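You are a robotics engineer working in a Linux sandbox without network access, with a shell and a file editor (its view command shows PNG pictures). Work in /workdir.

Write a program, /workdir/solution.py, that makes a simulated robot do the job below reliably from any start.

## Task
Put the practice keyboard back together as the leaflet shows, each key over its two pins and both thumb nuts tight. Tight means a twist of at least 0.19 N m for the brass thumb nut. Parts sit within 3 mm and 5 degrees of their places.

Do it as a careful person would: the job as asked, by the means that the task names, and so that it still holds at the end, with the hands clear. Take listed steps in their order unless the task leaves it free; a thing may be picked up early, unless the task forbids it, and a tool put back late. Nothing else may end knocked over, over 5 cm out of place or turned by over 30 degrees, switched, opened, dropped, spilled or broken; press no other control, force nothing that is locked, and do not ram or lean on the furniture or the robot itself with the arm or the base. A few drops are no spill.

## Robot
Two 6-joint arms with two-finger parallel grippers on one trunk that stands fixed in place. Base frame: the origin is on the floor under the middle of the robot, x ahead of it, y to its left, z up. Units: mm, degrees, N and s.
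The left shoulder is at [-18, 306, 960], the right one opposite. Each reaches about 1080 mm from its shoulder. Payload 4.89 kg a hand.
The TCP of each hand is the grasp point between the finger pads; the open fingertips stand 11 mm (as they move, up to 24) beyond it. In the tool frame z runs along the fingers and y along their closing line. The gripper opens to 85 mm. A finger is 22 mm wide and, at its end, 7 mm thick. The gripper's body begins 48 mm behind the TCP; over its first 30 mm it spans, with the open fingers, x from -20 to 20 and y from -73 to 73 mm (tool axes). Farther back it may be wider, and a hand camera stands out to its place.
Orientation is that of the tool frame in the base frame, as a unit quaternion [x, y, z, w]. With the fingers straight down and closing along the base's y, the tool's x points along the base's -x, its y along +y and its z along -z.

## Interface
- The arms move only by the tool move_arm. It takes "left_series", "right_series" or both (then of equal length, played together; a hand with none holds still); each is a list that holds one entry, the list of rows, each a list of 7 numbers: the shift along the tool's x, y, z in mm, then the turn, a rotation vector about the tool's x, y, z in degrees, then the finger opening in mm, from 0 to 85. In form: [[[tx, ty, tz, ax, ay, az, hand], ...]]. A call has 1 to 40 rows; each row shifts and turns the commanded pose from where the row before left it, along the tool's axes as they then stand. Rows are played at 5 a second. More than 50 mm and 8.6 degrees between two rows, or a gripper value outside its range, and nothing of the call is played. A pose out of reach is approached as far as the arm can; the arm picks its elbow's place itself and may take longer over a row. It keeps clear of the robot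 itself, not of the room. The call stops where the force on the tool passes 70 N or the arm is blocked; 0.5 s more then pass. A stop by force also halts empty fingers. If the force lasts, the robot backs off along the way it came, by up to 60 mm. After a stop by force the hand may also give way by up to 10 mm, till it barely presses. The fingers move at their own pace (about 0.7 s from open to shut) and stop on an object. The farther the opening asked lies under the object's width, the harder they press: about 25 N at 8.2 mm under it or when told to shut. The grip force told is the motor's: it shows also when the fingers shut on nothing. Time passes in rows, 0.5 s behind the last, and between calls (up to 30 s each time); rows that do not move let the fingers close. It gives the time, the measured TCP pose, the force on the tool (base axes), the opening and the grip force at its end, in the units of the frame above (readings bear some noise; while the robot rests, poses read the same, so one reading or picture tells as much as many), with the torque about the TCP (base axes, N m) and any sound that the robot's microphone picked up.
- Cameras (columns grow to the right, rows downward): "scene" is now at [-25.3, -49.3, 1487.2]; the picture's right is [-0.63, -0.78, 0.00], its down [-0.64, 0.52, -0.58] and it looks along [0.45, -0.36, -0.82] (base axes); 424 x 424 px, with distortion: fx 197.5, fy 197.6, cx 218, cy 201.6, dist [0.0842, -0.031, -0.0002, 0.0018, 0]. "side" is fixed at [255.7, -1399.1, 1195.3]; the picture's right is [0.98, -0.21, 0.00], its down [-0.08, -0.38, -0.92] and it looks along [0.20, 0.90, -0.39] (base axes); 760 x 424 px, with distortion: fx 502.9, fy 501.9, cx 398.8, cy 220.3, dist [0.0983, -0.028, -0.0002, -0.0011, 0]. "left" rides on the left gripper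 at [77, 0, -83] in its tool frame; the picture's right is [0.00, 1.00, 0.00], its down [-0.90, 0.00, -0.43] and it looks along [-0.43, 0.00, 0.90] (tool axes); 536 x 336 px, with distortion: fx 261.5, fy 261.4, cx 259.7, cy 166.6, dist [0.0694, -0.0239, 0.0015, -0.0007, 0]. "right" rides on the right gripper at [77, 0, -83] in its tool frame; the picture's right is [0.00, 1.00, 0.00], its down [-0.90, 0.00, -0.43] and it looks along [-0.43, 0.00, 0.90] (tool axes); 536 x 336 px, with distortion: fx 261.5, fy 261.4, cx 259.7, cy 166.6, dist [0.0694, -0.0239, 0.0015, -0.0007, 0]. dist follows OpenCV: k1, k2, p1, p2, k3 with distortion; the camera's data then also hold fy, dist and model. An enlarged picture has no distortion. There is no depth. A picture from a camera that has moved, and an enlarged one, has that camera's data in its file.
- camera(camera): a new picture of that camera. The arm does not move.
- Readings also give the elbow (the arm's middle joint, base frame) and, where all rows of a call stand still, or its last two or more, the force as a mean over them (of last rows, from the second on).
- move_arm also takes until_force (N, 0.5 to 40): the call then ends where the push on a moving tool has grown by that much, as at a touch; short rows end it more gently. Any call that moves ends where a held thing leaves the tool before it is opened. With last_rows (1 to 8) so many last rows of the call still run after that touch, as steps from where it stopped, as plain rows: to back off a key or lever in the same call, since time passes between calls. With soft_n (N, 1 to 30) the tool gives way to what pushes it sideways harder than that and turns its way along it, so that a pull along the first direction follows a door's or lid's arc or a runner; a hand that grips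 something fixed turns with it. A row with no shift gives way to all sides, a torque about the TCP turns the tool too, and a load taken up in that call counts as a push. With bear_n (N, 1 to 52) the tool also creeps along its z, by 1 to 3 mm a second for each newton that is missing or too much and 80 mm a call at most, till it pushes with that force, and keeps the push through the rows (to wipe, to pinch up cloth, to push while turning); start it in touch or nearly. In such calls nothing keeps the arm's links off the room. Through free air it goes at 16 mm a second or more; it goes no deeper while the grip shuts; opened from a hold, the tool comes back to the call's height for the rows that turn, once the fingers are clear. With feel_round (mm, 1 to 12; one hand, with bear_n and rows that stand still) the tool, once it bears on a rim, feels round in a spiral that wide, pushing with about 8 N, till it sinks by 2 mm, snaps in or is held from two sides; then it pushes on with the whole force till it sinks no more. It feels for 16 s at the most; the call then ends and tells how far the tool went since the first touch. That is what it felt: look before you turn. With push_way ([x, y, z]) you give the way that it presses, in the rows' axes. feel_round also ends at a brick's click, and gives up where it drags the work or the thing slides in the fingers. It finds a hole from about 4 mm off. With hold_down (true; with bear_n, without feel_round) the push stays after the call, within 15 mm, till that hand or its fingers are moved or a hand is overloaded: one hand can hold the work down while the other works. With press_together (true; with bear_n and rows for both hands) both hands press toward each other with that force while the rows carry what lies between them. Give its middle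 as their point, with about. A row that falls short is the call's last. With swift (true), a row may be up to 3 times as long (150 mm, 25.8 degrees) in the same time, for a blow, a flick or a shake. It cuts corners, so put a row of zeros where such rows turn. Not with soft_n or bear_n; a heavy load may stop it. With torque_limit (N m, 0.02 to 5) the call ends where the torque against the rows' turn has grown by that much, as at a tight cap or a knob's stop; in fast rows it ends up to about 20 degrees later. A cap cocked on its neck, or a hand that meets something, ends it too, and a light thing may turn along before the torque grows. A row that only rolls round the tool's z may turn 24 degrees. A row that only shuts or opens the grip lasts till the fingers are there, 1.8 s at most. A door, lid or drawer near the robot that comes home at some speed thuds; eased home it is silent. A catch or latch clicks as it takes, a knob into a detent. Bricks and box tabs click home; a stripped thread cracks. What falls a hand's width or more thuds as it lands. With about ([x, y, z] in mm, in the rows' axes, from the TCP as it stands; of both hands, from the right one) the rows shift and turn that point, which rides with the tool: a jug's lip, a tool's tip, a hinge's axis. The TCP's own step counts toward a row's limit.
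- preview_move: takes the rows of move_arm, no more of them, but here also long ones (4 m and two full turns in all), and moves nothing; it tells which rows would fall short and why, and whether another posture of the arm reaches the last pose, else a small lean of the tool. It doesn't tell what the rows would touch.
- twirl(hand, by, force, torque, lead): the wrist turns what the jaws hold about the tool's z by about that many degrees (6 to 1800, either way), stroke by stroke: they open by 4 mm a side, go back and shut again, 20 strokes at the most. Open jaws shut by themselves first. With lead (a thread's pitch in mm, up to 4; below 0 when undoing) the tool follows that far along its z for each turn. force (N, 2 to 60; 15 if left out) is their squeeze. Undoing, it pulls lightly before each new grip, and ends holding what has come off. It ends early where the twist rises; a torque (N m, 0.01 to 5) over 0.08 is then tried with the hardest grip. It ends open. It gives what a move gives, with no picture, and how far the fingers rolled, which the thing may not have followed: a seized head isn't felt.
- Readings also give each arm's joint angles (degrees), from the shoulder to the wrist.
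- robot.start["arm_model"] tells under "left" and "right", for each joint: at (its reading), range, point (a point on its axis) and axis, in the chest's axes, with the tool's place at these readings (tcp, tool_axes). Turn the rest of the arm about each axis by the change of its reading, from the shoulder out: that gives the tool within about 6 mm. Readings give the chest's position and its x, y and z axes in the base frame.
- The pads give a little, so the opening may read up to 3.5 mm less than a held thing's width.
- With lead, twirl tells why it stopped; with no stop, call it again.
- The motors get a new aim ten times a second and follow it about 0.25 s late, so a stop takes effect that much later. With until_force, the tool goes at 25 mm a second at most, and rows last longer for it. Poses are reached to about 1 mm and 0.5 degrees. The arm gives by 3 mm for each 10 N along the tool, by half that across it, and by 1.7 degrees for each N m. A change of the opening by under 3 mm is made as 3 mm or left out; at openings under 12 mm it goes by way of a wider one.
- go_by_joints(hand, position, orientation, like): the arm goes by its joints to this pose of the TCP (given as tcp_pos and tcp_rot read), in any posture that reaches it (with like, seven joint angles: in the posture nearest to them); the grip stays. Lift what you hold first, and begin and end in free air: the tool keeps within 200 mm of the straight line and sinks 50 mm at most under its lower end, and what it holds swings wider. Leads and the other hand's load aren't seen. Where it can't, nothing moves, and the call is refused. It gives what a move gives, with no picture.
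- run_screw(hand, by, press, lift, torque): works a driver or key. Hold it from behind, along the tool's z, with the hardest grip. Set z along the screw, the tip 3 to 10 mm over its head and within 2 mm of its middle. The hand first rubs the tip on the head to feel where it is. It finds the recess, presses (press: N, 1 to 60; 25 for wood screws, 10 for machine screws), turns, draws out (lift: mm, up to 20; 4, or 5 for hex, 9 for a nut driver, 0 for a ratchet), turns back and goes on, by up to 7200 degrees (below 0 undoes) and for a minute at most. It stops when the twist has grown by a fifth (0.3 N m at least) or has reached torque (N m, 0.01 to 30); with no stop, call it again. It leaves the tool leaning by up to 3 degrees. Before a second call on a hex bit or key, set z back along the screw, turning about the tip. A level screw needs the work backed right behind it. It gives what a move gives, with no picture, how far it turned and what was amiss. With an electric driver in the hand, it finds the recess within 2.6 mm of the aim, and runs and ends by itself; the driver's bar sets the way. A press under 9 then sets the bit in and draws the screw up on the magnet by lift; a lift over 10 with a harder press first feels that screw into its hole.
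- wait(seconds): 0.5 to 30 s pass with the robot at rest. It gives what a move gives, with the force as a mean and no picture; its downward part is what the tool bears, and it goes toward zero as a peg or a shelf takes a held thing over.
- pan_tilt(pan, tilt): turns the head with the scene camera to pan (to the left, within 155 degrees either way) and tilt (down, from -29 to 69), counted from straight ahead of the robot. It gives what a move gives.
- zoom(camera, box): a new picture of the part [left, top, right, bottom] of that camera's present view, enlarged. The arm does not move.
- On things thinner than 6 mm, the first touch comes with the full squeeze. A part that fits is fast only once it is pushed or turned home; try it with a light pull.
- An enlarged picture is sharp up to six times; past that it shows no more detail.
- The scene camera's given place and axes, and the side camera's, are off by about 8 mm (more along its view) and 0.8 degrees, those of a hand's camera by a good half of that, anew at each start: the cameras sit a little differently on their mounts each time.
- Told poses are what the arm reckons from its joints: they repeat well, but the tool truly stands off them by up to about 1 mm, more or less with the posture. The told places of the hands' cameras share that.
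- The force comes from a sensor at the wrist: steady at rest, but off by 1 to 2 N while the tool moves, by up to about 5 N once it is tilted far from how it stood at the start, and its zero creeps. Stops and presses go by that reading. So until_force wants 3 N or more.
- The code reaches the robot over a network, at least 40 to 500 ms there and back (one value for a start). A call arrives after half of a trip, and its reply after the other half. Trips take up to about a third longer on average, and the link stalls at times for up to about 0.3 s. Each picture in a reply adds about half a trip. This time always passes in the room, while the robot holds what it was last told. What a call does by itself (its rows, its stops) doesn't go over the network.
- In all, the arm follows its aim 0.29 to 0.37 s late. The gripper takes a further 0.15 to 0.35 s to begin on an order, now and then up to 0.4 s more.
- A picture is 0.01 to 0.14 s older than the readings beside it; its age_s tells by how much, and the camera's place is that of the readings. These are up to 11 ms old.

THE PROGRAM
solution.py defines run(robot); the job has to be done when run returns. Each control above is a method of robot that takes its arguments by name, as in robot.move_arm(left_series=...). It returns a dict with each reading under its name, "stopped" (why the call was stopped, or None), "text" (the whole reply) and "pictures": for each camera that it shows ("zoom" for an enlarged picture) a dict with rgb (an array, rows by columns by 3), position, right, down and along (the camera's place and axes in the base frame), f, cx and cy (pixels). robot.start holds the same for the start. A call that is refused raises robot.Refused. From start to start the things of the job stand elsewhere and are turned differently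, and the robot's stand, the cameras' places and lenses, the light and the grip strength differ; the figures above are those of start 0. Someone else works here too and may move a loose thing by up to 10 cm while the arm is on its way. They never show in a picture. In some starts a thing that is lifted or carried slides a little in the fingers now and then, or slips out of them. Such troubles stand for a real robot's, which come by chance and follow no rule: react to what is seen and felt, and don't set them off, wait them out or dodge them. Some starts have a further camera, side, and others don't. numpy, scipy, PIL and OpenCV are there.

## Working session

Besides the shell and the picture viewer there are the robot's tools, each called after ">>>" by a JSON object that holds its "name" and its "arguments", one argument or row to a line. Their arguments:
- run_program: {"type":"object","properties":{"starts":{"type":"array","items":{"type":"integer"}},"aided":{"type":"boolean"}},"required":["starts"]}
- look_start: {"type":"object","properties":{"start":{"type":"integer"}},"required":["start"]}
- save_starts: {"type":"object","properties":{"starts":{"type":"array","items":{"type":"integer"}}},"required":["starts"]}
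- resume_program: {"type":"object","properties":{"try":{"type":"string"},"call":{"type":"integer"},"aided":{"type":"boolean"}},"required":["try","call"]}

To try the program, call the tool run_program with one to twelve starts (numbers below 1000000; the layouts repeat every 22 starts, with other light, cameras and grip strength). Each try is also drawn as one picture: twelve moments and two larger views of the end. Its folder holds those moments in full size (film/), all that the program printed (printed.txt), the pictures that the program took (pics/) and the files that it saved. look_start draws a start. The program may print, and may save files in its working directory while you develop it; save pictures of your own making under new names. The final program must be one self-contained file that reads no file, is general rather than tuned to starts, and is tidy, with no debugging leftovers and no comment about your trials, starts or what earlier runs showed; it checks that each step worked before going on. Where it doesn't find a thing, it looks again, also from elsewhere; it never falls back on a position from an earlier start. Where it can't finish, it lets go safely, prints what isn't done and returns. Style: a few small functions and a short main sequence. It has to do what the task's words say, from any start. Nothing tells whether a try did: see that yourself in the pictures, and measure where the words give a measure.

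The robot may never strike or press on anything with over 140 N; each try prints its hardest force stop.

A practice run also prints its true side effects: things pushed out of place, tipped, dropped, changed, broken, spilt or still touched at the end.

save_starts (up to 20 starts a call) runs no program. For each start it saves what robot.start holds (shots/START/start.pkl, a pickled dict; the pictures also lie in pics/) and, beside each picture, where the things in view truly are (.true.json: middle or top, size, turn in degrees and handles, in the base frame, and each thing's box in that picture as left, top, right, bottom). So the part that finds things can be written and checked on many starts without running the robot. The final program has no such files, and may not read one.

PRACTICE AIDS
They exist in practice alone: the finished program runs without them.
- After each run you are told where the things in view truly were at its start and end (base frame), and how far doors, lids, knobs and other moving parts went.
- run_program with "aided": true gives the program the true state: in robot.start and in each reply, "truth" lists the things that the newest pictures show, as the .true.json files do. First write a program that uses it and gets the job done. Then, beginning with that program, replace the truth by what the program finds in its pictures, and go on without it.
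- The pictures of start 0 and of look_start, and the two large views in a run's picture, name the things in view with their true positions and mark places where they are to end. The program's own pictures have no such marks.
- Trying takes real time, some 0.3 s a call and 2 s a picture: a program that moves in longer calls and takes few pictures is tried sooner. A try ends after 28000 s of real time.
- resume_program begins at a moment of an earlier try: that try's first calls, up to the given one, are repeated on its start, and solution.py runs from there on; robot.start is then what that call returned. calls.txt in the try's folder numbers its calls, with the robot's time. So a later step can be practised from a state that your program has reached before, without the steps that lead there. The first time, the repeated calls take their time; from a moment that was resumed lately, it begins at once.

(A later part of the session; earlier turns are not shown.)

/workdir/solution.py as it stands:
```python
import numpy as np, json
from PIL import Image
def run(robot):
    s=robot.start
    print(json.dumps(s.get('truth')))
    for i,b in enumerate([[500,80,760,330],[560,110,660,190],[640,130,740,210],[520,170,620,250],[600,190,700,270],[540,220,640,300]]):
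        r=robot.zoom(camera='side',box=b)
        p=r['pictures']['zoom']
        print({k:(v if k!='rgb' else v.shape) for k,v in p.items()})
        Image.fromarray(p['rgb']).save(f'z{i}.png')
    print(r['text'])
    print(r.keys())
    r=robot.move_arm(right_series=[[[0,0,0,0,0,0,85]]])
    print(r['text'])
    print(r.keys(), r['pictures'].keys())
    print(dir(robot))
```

>>> {"name": "run_program", "arguments": {
  "starts": [0],
  "aided": true
}}

```text
start 0: the program ran to its end; ended at 5 s after 7 calls; force stops 0; side effects: none; picture: runs/004_start0/film.png
truly, at the start (base frame, mm): key frame middle [479.0, -527.0, 798.0], turned -90.0 degrees; red dot key middle [386.0, -235.0, 769.0], turned -90.0 degrees; black key middle [374.0, -707.0, 775.0], turned -90.0 degrees; orange dot key middle [661.0, -280.0, 769.0], turned 85.0 degrees; black key middle [374.0, -755.0, 775.0], turned -90.0 degrees; yellow dot key middle [387.0, -123.0, 769.0], turned -90.0 degrees; green dot key middle [333.0, -406.0, 769.0], turned -175.0 degrees; black key middle [374.0, -803.0, 775.0], turned -90.0 degrees; teal dot key middle [576.0, -236.0, 769.0], turned -90.0 degrees; black key middle [374.0, -851.0, 775.0], turned -90.0 degrees; blue dot key middle [386.0, -179.0, 769.0], turned -90.0 degrees; black key middle [374.0, -899.0, 775.0], turned -90.0 degrees; purple dot key middle [576.0, -348.0, 769.0], turned -90.0 degrees; wide red dot key middle [386.0, -291.0, 769.0], turned -90.0 degrees; contact strip middle [482.0, -876.0, 764.0], turned 100.0 degrees; cheek block middle [576.0, -180.0, 776.0], turned -90.0 degrees
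truly, at the end (base frame, mm): key frame middle [479.0, -527.0, 798.0], turned -90.0 degrees; red dot key middle [386.0, -235.0, 769.0], turned -90.0 degrees; black key middle [374.0, -707.0, 775.0], turned -90.0 degrees; orange dot key middle [661.0, -280.0, 769.0], turned 85.0 degrees; black key middle [374.0, -755.0, 775.0], turned -90.0 degrees; yellow dot key middle [387.0, -123.0, 769.0], turned -90.0 degrees; green dot key middle [333.0, -406.0, 769.0], turned -175.0 degrees; black key middle [374.0, -803.0, 775.0], turned -90.0 degrees; teal dot key middle [576.0, -236.0, 769.0], turned -90.0 degrees; black key middle [374.0, -851.0, 775.0], turned -90.0 degrees; blue dot key middle [386.0, -179.0, 769.0], turned -90.0 degrees; black key middle [374.0, -899.0, 775.0], turned -90.0 degrees; purple dot key middle [576.0, -348.0, 769.0], turned -90.0 degrees; wide red dot key middle [386.0, -291.0, 769.0], turned -90.0 degrees; contact strip middle [482.0, -876.0, 764.0], turned 100.0 degrees; cheek block middle [576.0, -180.0, 776.0], turned -90.0 degrees
s': 0.044, 'rgb': (422, 760, 3)}
{'position': array([  255.7, -1399.1,  1195.3]), 'right': array([ 0.9769, -0.2135,  0.    ]), 'down': array([-0.0839, -0.3841, -0.9195]), 'along': array([ 0.1963,  0.8983, -0.3932]), 'f': 2683.2, 'cx': -931.0, 'cy': 159.5, 'age_s': 0.017, 'rgb': (422, 760, 3)}
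{'position': array([  255.7, -1399.1,  1195.3]), 'right': array([ 0.9769, -0.2135,  0.    ]), 'down': array([-0.0839, -0.3841, -0.9195]), 'along': array([ 0.1963,  0.8983, -0.3932]), 'f': 2666.5, 'cx': -618.9, 'cy': 1.7, 'age_s': 0.04, 'rgb': (422, 760, 3)}
5.30 times; it has an f, cx and cy of its own
dict_keys(['stopped', 'text', '5.30 times; it has an f, cx and cy of its own', 'truth', 'pictures'])
clock: 4.5
left_tcp_pos: [472.8, -28.7, 1114.0]
left_tcp_rot: [0.0, 1.0, 0.0, 0.0]
left_force: [-0.3, -0.5, 0.1]
left_mean force: [-0.32, -0.49, 0.01]
left_moment: [0.08, -0.05, 0.01]
left_width: 85.1
left_gripper_force: 0.1
left_joint angles: [34.7, 14.1, 0.0, 78.3, 92.4, 90.0, 34.7]
left_elbow: [141.1, 355.1, 1372.0]
right_tcp_pos: [206.7, -924.9, 1089.9]
right_tcp_rot: [0.0, 1.0, 0.0, 0.0]
right_force: [0.1, 0.2, 0.3]
right_mean force: [0.05, 0.0, 0.18]
right_moment: [-0.03, 0.01, 0.0]
right_width: 85.1
right_gripper_force: 0.0
right_joint angles: [-88.6, 2.7, 0.0, 95.0, 97.8, 90.0, -88.6]
right_elbow: [67.2, -440.1, 1384.8]
right joints allow a turn about the tool's z of: [260.0, -80.0]
chest position: [-0.1, 0.0, 960.0]
chest axes: [[1.0, 0.0, 0.0], [0.0, 1.0, 0.0], [0.0, 0.0, 1.0]]
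head pan, tilt: [-39.1, 54.9]
dict_keys(['stopped', 'text', 'clock', 'left_tcp_pos', 'left_tcp_rot', 'left_force', 'left_mean force', 'left_moment', 'left_width', 'left_gripper_force', 'left_joint angles', 'left_elbow', 'right_tcp_pos', 'right_tcp_rot', 'right_force', 'right_mean force', 'right_moment', 'right_width', 'right_gripper_force', 'right_joint angles', 'right_elbow', "right joints allow a turn about the tool's z of", 'chest position', 'chest axes', 'head pan, tilt', 'truth', 'pictures']) dict_keys([])
['Refused', '__class__', '__copy__', '__deepcopy__', '__delattr__', '__dict__', '__dir__', '__doc__', '__eq__', '__firstlineno__', '__format__', '__ge__', '__getattr__', '__getattribute__', '__getstate__', '__gt__', '__hash__', '__init__', '__init_subclass__', '__le__', '__lt__', '__module__', '__ne__', '__new__', '__reduce__', '__reduce_ex__', '__repr__', '__setattr__', '__sizeof__', '__static_attributes__', '__str__', '__subclasshook__', '__weakref__', '_answer', '_n', 'start']
```

```bash
cd /workdir; ls -R runs/004_start0 | head -70; head -c 1200 runs/004_start0/printed.txt; cat runs/004_start0/calls.txt
```

```text
runs/004_start0:
calls.txt
film
film.png
pics
printed.txt
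solution.py
z0.png
z1.png
z2.png
z3.png
z4.png
z5.png

runs/004_start0/film:
00_0s.png
01_0s.png
02_0s.png
03_0s.png
04_0s.png
05_0s.png
06_5s.png
07_5s.png
08_5s.png
09_5s.png
10_5s.png
11_5s.png

runs/004_start0/pics:
000_left.json
000_left.png
000_right.json
000_right.png
000_scene.json
000_scene.png
000_side.json
000_side.png
001_zoom.json
001_zoom.png
002_zoom.json
002_zoom.png
003_zoom.json
003_zoom.png
004_zoom.json
004_zoom.png
005_zoom.json
005_zoom.png
006_zoom.json
006_zoom.png
[{"name": "key frame", "centre": [479.0, -527.0, 798.0], "size": [244.0, 176.0, 79.0], "yaw": -90.0, "tilt": 0, "foot_top_z": [759.0, 838.0]}, {"name": "red dot key", "centre": [386.0, -235.0, 769.0], "size": [22.0, 160.0, 20.0], "yaw": -90.0, "tilt": 0, "foot_top_z": [759.0, 779.0]}, {"name": "black key", "centre": [374.0, -707.0, 775.0], "size": [12.0, 113.0, 32.0], "yaw": -90.0, "tilt": 0, "foot_top_z": [759.0, 791.0]}, {"name": "orange dot key", "centre": [661.0, -280.0, 769.0], "size": [22.0, 160.0, 20.0], "yaw": 85.0, "tilt": 0, "foot_top_z": [759.0, 779.0]}, {"name": "black key", "centre": [374.0, -755.0, 775.0], "size": [12.0, 113.0, 32.0], "yaw": -90.0, "tilt": 0, "foot_top_z": [759.0, 791.0]}, {"name": "yellow dot key", "centre": [387.0, -123.0, 769.0], "size": [23.0, 160.0, 20.0], "yaw": -90.0, "tilt": 0, "foot_top_z": [759.0, 779.0]}, {"name": "green dot key", "centre": [333.0, -406.0, 769.0], "size": [22.0, 160.0, 20.0], "yaw": -175.0, "tilt": 0, "foot_top_z": [759.0, 779.0]}, {"name": "black key", "centre": [374.0, -803.0, 775.0], "size": [12.0, 113.0, 32.0], "yaw": -90.0, "tilt": 0, "foot_top_z": [759.0, 791.0]}, {"name": "teal dot key", "centre": [576.0, -236.0, 7691 0.2 s zoom
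2 0.7 s zoom
3 1.3 s zoom
4 1.9 s zoom
5 2.4 s zoom
6 3.0 s zoom
7 4.5 s move_arm
```

View /workdir/runs/004_start0/film.png

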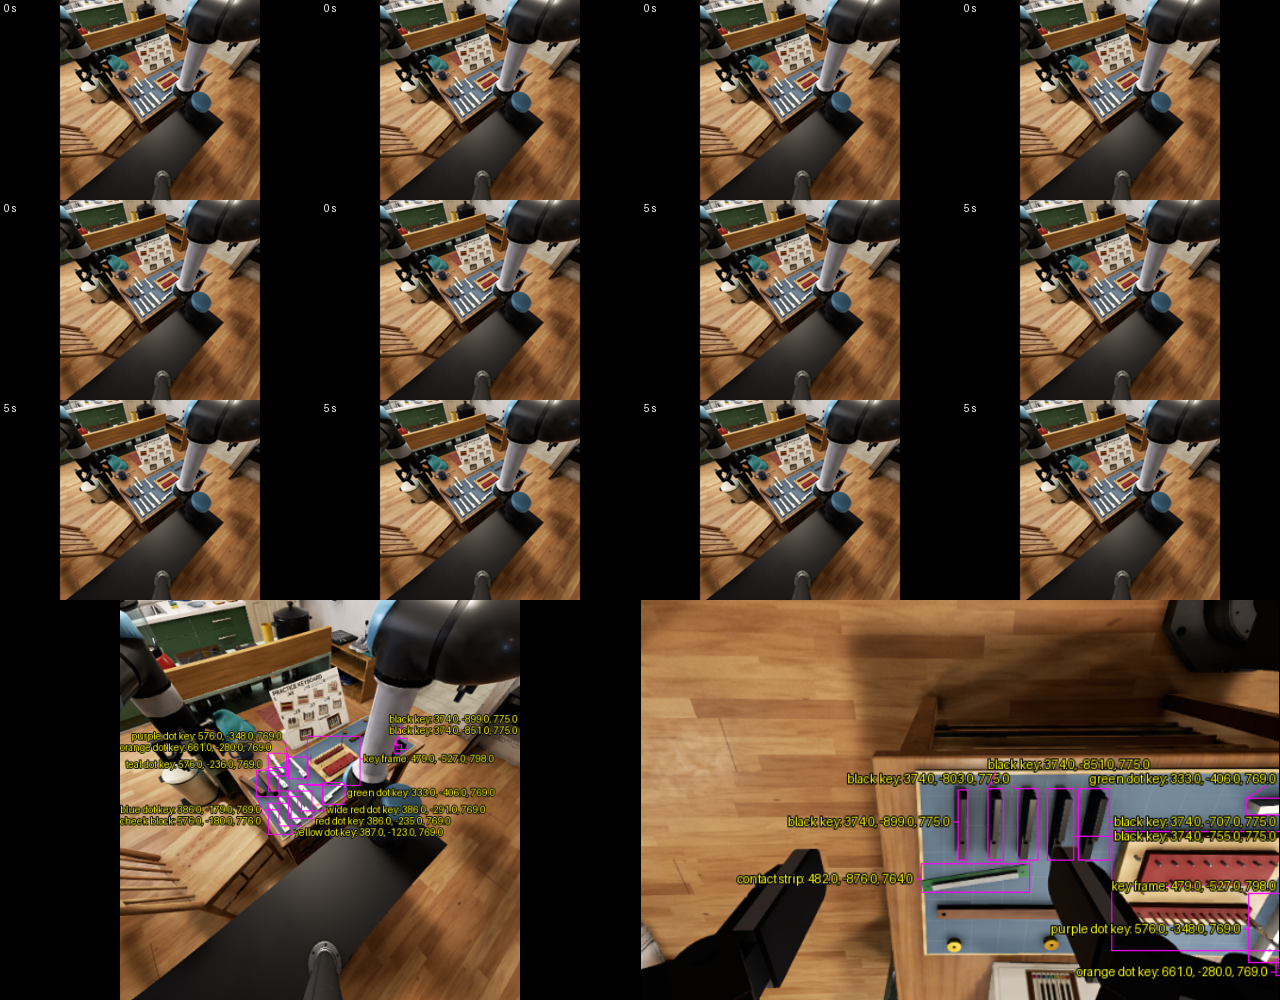

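```bash
cd /workdir; cat > tools/base.py <<'E'
import numpy as np, json, pickle
from PIL import Image
from scipy.spatial.transform import Rotation as Rot
DOWN=np.diag([-1.,1,-1])
def down(yaw,pitch=0,roll=0):
    return Rot.from_euler('z',yaw,degrees=True).as_matrix()@DOWN@Rot.from_euler('yx',[pitch,roll],degrees=True).as_matrix()
class Arm:
    def __init__(s,robot,name):
        s.robot=robot;s.name=name;s.take(robot.start);s.p=s.mp.copy();s.R=s.mR.copy();s.w=min(85,robot.start[name+'_width'])
    def take(s,r):
        s.r=r;s.mp=np.array(r[s.name+'_tcp_pos']);s.mR=Rot.from_quat(r[s.name+'_tcp_rot']).as_matrix()
    def go(s,p=None,R=None,w=None,step=45,hold=0,**k):
        p=s.p if p is None else np.array(p,float);R=s.R if R is None else R;w=s.w if w is None else w
        rv=Rot.from_matrix(s.R.T@R).as_rotvec(degrees=True)
        n=int(max(1,np.ceil(np.linalg.norm(p-s.p)/step),np.ceil(np.linalg.norm(rv)/8)))
        rows=[];Rc=s.R
        for i in range(n):
            rows.append([*map(float,Rc.T@(p-s.p)/n),*map(float,rv/n),w]);Rc=Rc@Rot.from_rotvec(rv/n,degrees=True).as_matrix()
        rows+=[[0,0,0,0,0,0,w]]*hold
        for i in range(0,len(rows),40):
            r=s.robot.move_arm(**{s.name+'_series':[rows[i:i+40]]},**k)
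        s.take(r);s.p=p;s.R=R;s.w=w
        print('go',np.round(p,1),'->',s.mp,np.round(Rot.from_matrix(R.T@s.mR).as_rotvec(degrees=True),2),r['stopped'],r[s.name+'_force'],r[s.name+'_width'],r['clock'])
        if r['stopped']: s.p=s.mp.copy()
        return r
    def cam_at(s,c,R,**k):
        return s.go(np.array(c)-R@np.array([77,0,-83.]),R,**k)
E
cat tools/base.py > solution.py; cat >> solution.py <<'E'
def run(robot):
    a=Arm(robot,'right')
    a.go([400,-600,1100])
    R=down(0,-30)
    print(R)
    a.cam_at([430,-600,1110],R,hold=2)
    robot.camera(camera='right')
    for y in (60,130,200):
      for x in (110,210,310):
        robot.zoom(camera='right',box=[x,y,x+120,y+75])
    a.cam_at([350,-527,1050],down(0),hold=2)
    robot.camera(camera='right')
    robot.zoom(camera='right',box=[130,80,390,243])
    R=down(0,25.3)
    a.cam_at([479,-527,1100],R,hold=2)
    robot.camera(camera='right')
    robot.zoom(camera='right',box=[130,85,390,248])
E
```

```text
(no output)
```

>>> {"name": "run_program", "arguments": {
  "starts": [0],
  "aided": true
}}

```text
start 0: the program ran to its end; ended at 14 s after 18 calls; force stops 0; side effects: none; picture: runs/005_start0/film.png
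truly, at the start (base frame, mm): key frame middle [479.0, -527.0, 798.0], turned -90.0 degrees; red dot key middle [386.0, -235.0, 769.0], turned -90.0 degrees; black key middle [374.0, -707.0, 775.0], turned -90.0 degrees; orange dot key middle [661.0, -280.0, 769.0], turned 85.0 degrees; black key middle [374.0, -755.0, 775.0], turned -90.0 degrees; yellow dot key middle [387.0, -123.0, 769.0], turned -90.0 degrees; green dot key middle [333.0, -406.0, 769.0], turned -175.0 degrees; black key middle [374.0, -803.0, 775.0], turned -90.0 degrees; teal dot key middle [576.0, -236.0, 769.0], turned -90.0 degrees; black key middle [374.0, -851.0, 775.0], turned -90.0 degrees; blue dot key middle [386.0, -179.0, 769.0], turned -90.0 degrees; black key middle [374.0, -899.0, 775.0], turned -90.0 degrees; purple dot key middle [576.0, -348.0, 769.0], turned -90.0 degrees; wide red dot key middle [386.0, -291.0, 769.0], turned -90.0 degrees; contact strip middle [482.0, -876.0, 764.0], turned 100.0 degrees; cheek block middle [576.0, -180.0, 776.0], turned -90.0 degrees
truly, at the end (base frame, mm): key frame middle [479.0, -527.0, 798.0], turned -90.0 degrees; red dot key middle [386.0, -235.0, 769.0], turned -90.0 degrees; black key middle [374.0, -707.0, 775.0], turned -90.0 degrees; orange dot key middle [661.0, -280.0, 769.0], turned 85.0 degrees; black key middle [374.0, -755.0, 775.0], turned -90.0 degrees; yellow dot key middle [387.0, -123.0, 769.0], turned -90.0 degrees; green dot key middle [333.0, -406.0, 769.0], turned -175.0 degrees; black key middle [374.0, -803.0, 775.0], turned -90.0 degrees; teal dot key middle [576.0, -236.0, 769.0], turned -90.0 degrees; black key middle [374.0, -851.0, 775.0], turned -90.0 degrees; blue dot key middle [386.0, -179.0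, 769.0], turned -90.0 degrees; black key middle [374.0, -899.0, 775.0], turned -90.0 degrees; purple dot key middle [576.0, -348.0, 769.0], turned -90.0 degrees; wide red dot key middle [386.0, -291.0, 769.0], turned -90.0 degrees; contact strip middle [482.0, -876.0, 764.0], turned 100.0 degrees; cheek block middle [576.0, -180.0, 776.0], turned -90.0 degrees
go [ 400. -600. 1100.] -> [ 399.5 -599.4 1100.1] [0.11 0.   0.  ] None [-0.5, -1.2, -0.7] 85.1 2.7
[[-0.8660254  0.         0.5      ]
 [ 0.         1.         0.       ]
 [-0.5        0.        -0.8660254]]
go [ 538.2 -600.  1076.6] -> [ 537.7 -600.3 1076.2] [0.03 0.2  0.11] None [-1.9, -1.9, 0.7] 85.1 4.8
go [ 427. -527.  967.] -> [ 425.8 -527.4  966.6] [0.11 0.   0.11] None [0.2, -0.3, 0.2] 85.1 10.7
go [ 513.1 -527.   992.1] -> [ 512.6 -526.5  991.9] [ 0.09 -0.12  0.14] None [0.7, 1.7, -1.0] 85.1 13.6
```

```bash
cd /workdir; ls runs/005_start0/pics/*.png; cat > tools/mont.py <<'E'
import sys,numpy as np
from PIL import Image,ImageDraw
out=sys.argv[1];cols=int(sys.argv[2]);sc=float(sys.argv[3]);fs=sys.argv[4:]
ims=[Image.open(f).convert('RGB') for f in fs]
ims=[i.resize((int(i.width*sc),int(i.height*sc)),Image.LANCZOS) for i in ims]
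w=max(i.width for i in ims);h=max(i.height for i in ims)
M=Image.new('RGB',(w*cols,h*((len(ims)+cols-1)//cols)))
for k,i in enumerate(ims):
    ImageDraw.Draw(i).text((2,2),fs[k].split('/')[-1][:-4],fill=(255,255,0))
    M.paste(i,(k%cols*w,k//cols*h))
M.save(out)
E
python3 tools/mont.py view/m.png 3 1 $(ls runs/005_start0/pics/*.png | grep -v 000_ | sed -n 2,10p); python3 tools/mont.py view/m2.png 3 1 $(ls runs/005_start0/pics/*.png | grep -v 000_ | sed -n '1p;11,14p')
```

```text
runs/005_start0/pics/000_left.png
runs/005_start0/pics/000_right.png
runs/005_start0/pics/000_scene.png
runs/005_start0/pics/000_side.png
runs/005_start0/pics/003_right.png
runs/005_start0/pics/005_zoom.png
runs/005_start0/pics/006_zoom.png
runs/005_start0/pics/007_zoom.png
runs/005_start0/pics/008_zoom.png
runs/005_start0/pics/009_zoom.png
runs/005_start0/pics/010_zoom.png
runs/005_start0/pics/011_zoom.png
runs/005_start0/pics/012_zoom.png
runs/005_start0/pics/013_zoom.png
runs/005_start0/pics/016_right.png
runs/005_start0/pics/017_zoom.png
runs/005_start0/pics/019_right.png
runs/005_start0/pics/020_zoom.png
```

View /workdir/view/m.png

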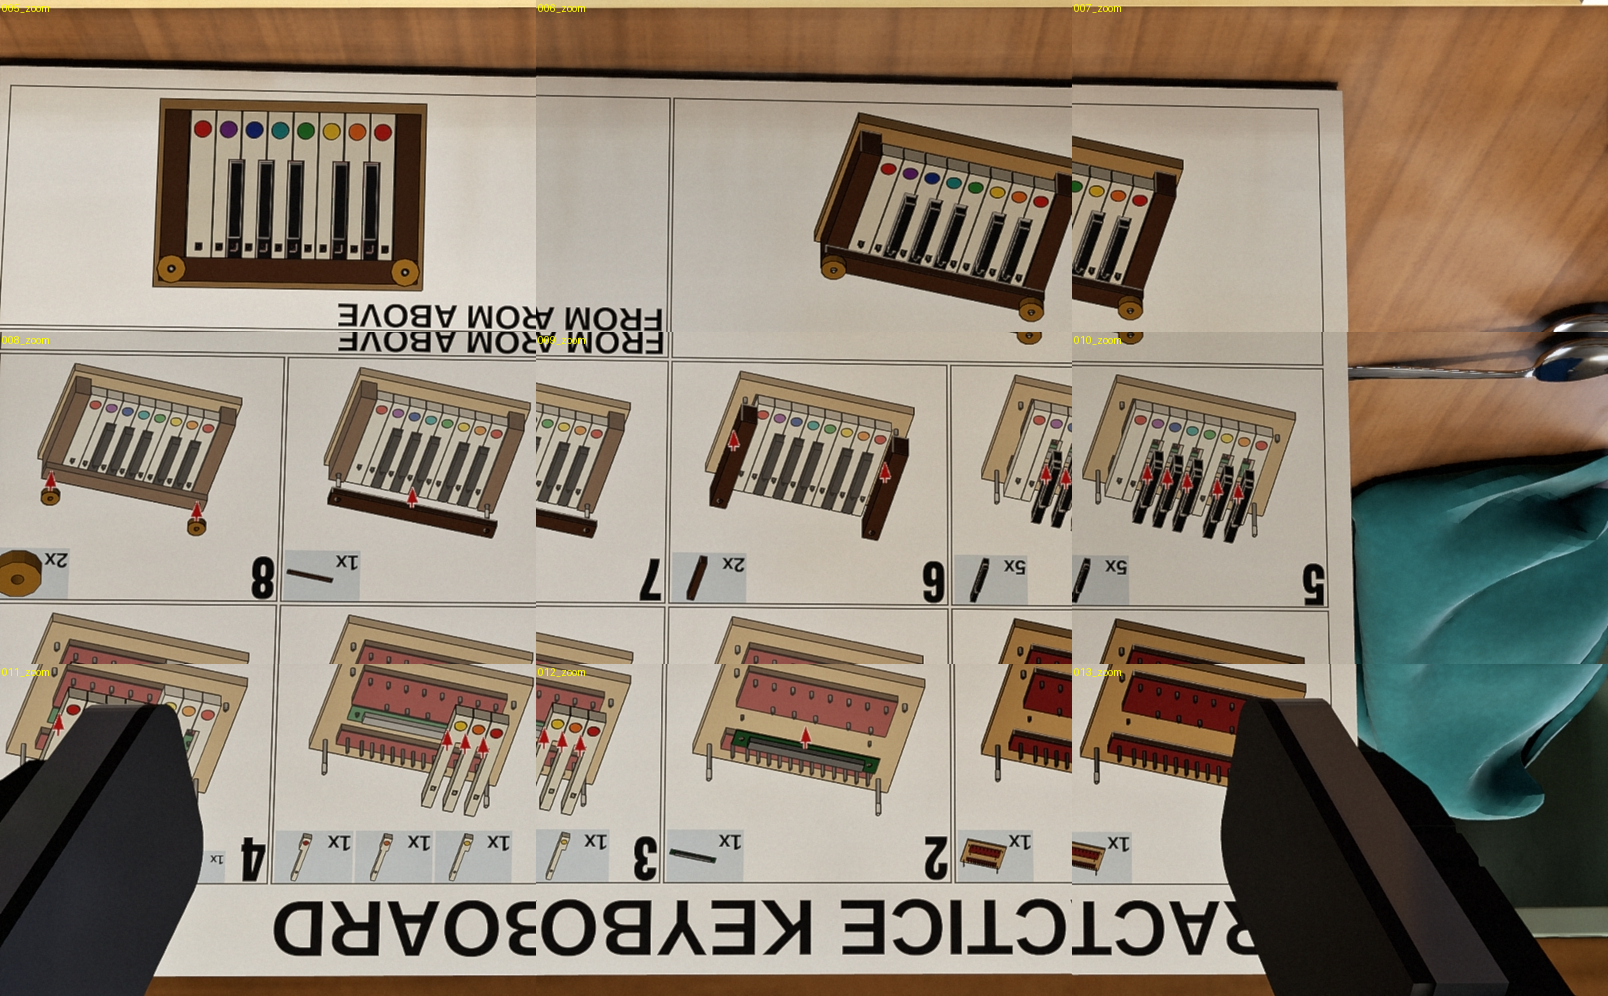

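View /workdir/view/m2.png

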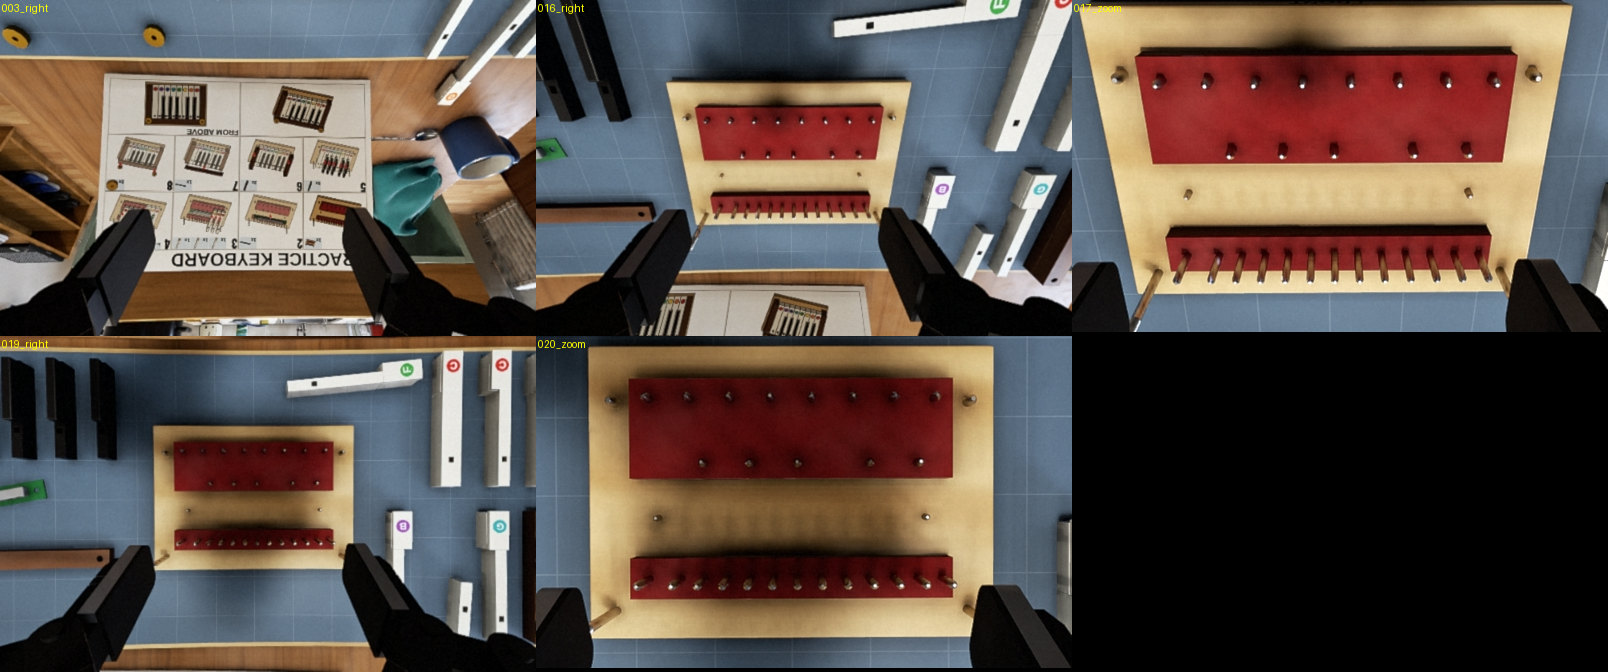

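```bash
cd /workdir; cat >> tools/base.py <<'E'
CAMP=np.array([77,0,-83.]);_a=np.radians(25.4)
CAMR=np.array([[0,1,0],[-np.cos(_a),0,-np.sin(_a)],[-np.sin(_a),0,np.cos(_a)]])
LOG=[]
def boxpts(c,s,yaw=0):
    return np.array([[x,y,z] for x in(-.5,.5) for y in(-.5,.5) for z in(-.5,.5)])*s@Rot.from_euler('z',yaw,degrees=True).as_matrix().T+c
def shot(a,pts,tag):
    k=a.robot.start['pictures'][a.name]
    if pts is None: box=[0,0,536,336]
    else:
        q=((np.array(pts)-a.mp)@a.mR-CAMP)@CAMR.T;uv=q[:,:2]/q[:,2:]*k['f']+[k['cx'],k['cy']]
        lo=np.maximum(uv.min(0)-5,0);hi=np.minimum(uv.max(0)+5,[536,336]);box=[int(v) for v in (*lo,*hi)]
    try: p=a.robot.zoom(camera=a.name,box=box)['pictures']['zoom']
    except a.robot.Refused as e: print(tag,box,e);return
    p=dict(p,tag=tag,tp=a.mp,tR=a.mR,box=box,arm=a.name);LOG.append(p)
    Image.fromarray(p['rgb']).save(f'{tag}.png')
    pickle.dump(p,open(f'{tag}.pkl','wb'))
def aim(a,target,dist,yaw,pitch,roll=0,up=8):
    R=down(yaw,pitch,roll)
    d=R@(CAMR[2]*np.cos(np.radians(up))-CAMR[1]*np.sin(np.radians(up)))
    return a.cam_at(np.array(target)-d*dist,R,hold=3)
E
sed -i "s/^        print('go'/        if r['stopped'] or np.linalg.norm(p-s.mp)>3 or getattr(s,'v',0): print('go'/" tools/base.py
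cat tools/base.py > solution.py; cat >> solution.py <<'E'
def run(robot):
    a=Arm(robot,'right');l=Arm(robot,'left')
    l.go([450,350,1100])
    a.go([400,-600,1050])
    F=np.array([479,-527,780.])
    i=0
    for yaw,pitch,dist in [(0,0,260),(0,25,280),(0,-25,260),(60,0,300),(90,20,320),(90,-25,300),(-45,10,300),(-90,0,300),(-90,-25,300),(-140,10,300),(-180,15,280)]:
        aim(a,F,dist,yaw,pitch)
        print(a.r['right_joint angles'])
        shot(a,boxpts(F,[180,250,40]),f'frame{i:02}');i+=1
        if pitch==-25:
            for j,c in enumerate([[-60,100,0],[-60,-100,0],[65,100,20],[65,-100,20],[0,80,0]]):
                shot(a,boxpts(F+c,[40,40,70 if c[2] else 30]),f'det{i:02}_{j}')
    a.go(a.p+[0,0,30],down(-90))
    parts={'C':([386,-235,769],[160,22,20],0),'C2':([386,-291,769],[160,22,20],0),'E':([387,-123,769],[160,22,20],0),'A':([386,-179,769],[160,22,20],0),'G':([576,-236,769],[160,22,20],0),'B':([576,-348,769],[160,22,20],0),'D':([661,-280,769],[160,22,20],-5),'F':([333,-406,769],[160,22,20],95),
      'cheek':([576,-180,776],[160,22,34],0),'black':([374,-899,775],[113,12,32],0),'strip':([482,-876,764],[180,24,11],100),'rail':([565,-820,764],[250,30,11],90),'nut':([635,-720,764],[50,50,11],0)}
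    for n,(c,s,y) in parts.items():
        views=[(-90,25),(-80,0)] if abs(y)<45 else [(0,25),(0,-10)]
        if n in('cheek','black','strip','rail','nut','C','E'): views+=[(-45,-15),(0,0)] if abs(y)<45 else [(-45,-15),(-80,0)]
        if n=='black': views+=[(45,-20),(85,-30)]
        for j,(yaw,pitch) in enumerate(views):
            aim(a,c,260 if n in('D','cheek','nut') else 220,yaw,pitch)
            shot(a,boxpts(c,s,y),f'{n}_{j}')
E
```

```text
(no output)
```

>>> {"name": "run_program", "arguments": {
  "starts": [0],
  "aided": true
}}

```text
start 0: the program ran to its end; ended at 190 s after 124 calls; force stops 0; side effects: none; picture: runs/006_start0/film.png
truly, at the start (base frame, mm): key frame middle [479.0, -527.0, 798.0], turned -90.0 degrees; red dot key middle [386.0, -235.0, 769.0], turned -90.0 degrees; black key middle [374.0, -707.0, 775.0], turned -90.0 degrees; orange dot key middle [661.0, -280.0, 769.0], turned 85.0 degrees; black key middle [374.0, -755.0, 775.0], turned -90.0 degrees; yellow dot key middle [387.0, -123.0, 769.0], turned -90.0 degrees; green dot key middle [333.0, -406.0, 769.0], turned -175.0 degrees; black key middle [374.0, -803.0, 775.0], turned -90.0 degrees; teal dot key middle [576.0, -236.0, 769.0], turned -90.0 degrees; black key middle [374.0, -851.0, 775.0], turned -90.0 degrees; blue dot key middle [386.0, -179.0, 769.0], turned -90.0 degrees; black key middle [374.0, -899.0, 775.0], turned -90.0 degrees; purple dot key middle [576.0, -348.0, 769.0], turned -90.0 degrees; wide red dot key middle [386.0, -291.0, 769.0], turned -90.0 degrees; contact strip middle [482.0, -876.0, 764.0], turned 100.0 degrees; cheek block middle [576.0, -180.0, 776.0], turned -90.0 degrees
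truly, at the end (base frame, mm): key frame middle [479.0, -527.0, 798.0], turned -90.0 degrees; red dot key middle [386.0, -235.0, 769.0], turned -90.0 degrees; black key middle [374.0, -707.0, 775.0], turned -90.0 degrees; orange dot key middle [661.0, -280.0, 769.0], turned 85.0 degrees; black key middle [374.0, -755.0, 775.0], turned -90.0 degrees; yellow dot key middle [387.0, -123.0, 769.0], turned -90.0 degrees; green dot key middle [333.0, -406.0, 769.0], turned -175.0 degrees; black key middle [374.0, -803.0, 775.0], turned -90.0 degrees; teal dot key middle [576.0, -236.0, 769.0], turned -90.0 degrees; black key middle [374.0, -851.0, 775.0], turned -90.0 degrees; blue dot key middle [386.0, -179.0, 769.0], turned -90.0 degrees; black key middle [374.0, -899.0, 775.0], turned -90.0 degrees; purple dot key middle [576.0, -348.0, 769.0], turned -90.0 degrees; wide red dot key middle [386.0, -291.0, 769.0], turned -90.0 degrees; contact strip middle [482.0, -876.0, 764.0], turned 100.0 degrees; cheek block middle [576.0, -180.0, 776.0], turned -90.0 degrees
[-32.5, -4.1, 0.0, 124.2, 120.1, 90.0, -32.6]
[-23.2, 18.4, 0.0, 94.9, 90.1, 99.4, -21.3]
[-53.6, -26.5, 0.0, 150.4, 139.3, 70.0, -50.9]
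[-34.3, -7.1, 0.0, 120.6, 113.4, 89.9, -94.3]
[-14.0, -7.5, 0.0, 122.7, 120.0, 109.3, -104.8]
[-51.2, 7.2, 0.0, 108.3, 95.8, 74.8, -144.0]
[-34.1, 1.2, 0.0, 110.8, 102.2, 88.2, 11.0]
[-31.0, -7.1, 0.0, 120.6, 113.7, 89.9, 58.8]
[-5.7, -3.1, 0.0, 125.6, 125.2, 115.1, 83.6]
[-41.6, -11.4, 0.0, 125.3, 115.5, 80.1, 98.5]
[-42.8, -19.0, 0.0, 137.6, 129.7, 79.7, 138.3]
go [ 350.8 -922.2  898.1] -> [ 353.1 -923.5  899.5] [ 0.03 -0.04 -0.27] None [-1.1, -0.9, 0.0] 85.1 147.0
go [ 369.3 -952.6  890.5] -> [ 372.4 -953.9  892.1] [-0.1   0.24 -0.11] None [-1.1, -0.6, 0.4] 85.1 150.2
```

```bash
cd /workdir; d=runs/006_start0; python3 tools/mont.py view/m.png 3 1 $d/frame02.png $d/frame05.png $d/frame10.png $d/det03_0.png $d/det03_4.png $d/det06_1.png $d/det06_3.png $d/det09_0.png $d/det09_2.png;  python3 tools/mont.py view/m2.png 3 1 $d/{C,D,E,F,G,A,B,C2}_0.png $d/E_2.png; python3 tools/mont.py view/m3.png 3 1 $d/black_{0,2,5}.png $d/cheek_{0,2}.png $d/nut_0.png $d/strip_{0,2}.png $d/nut_2.png $d/rail_{0,2}.png $d/strip_3.png
```

```text
(no output)
```

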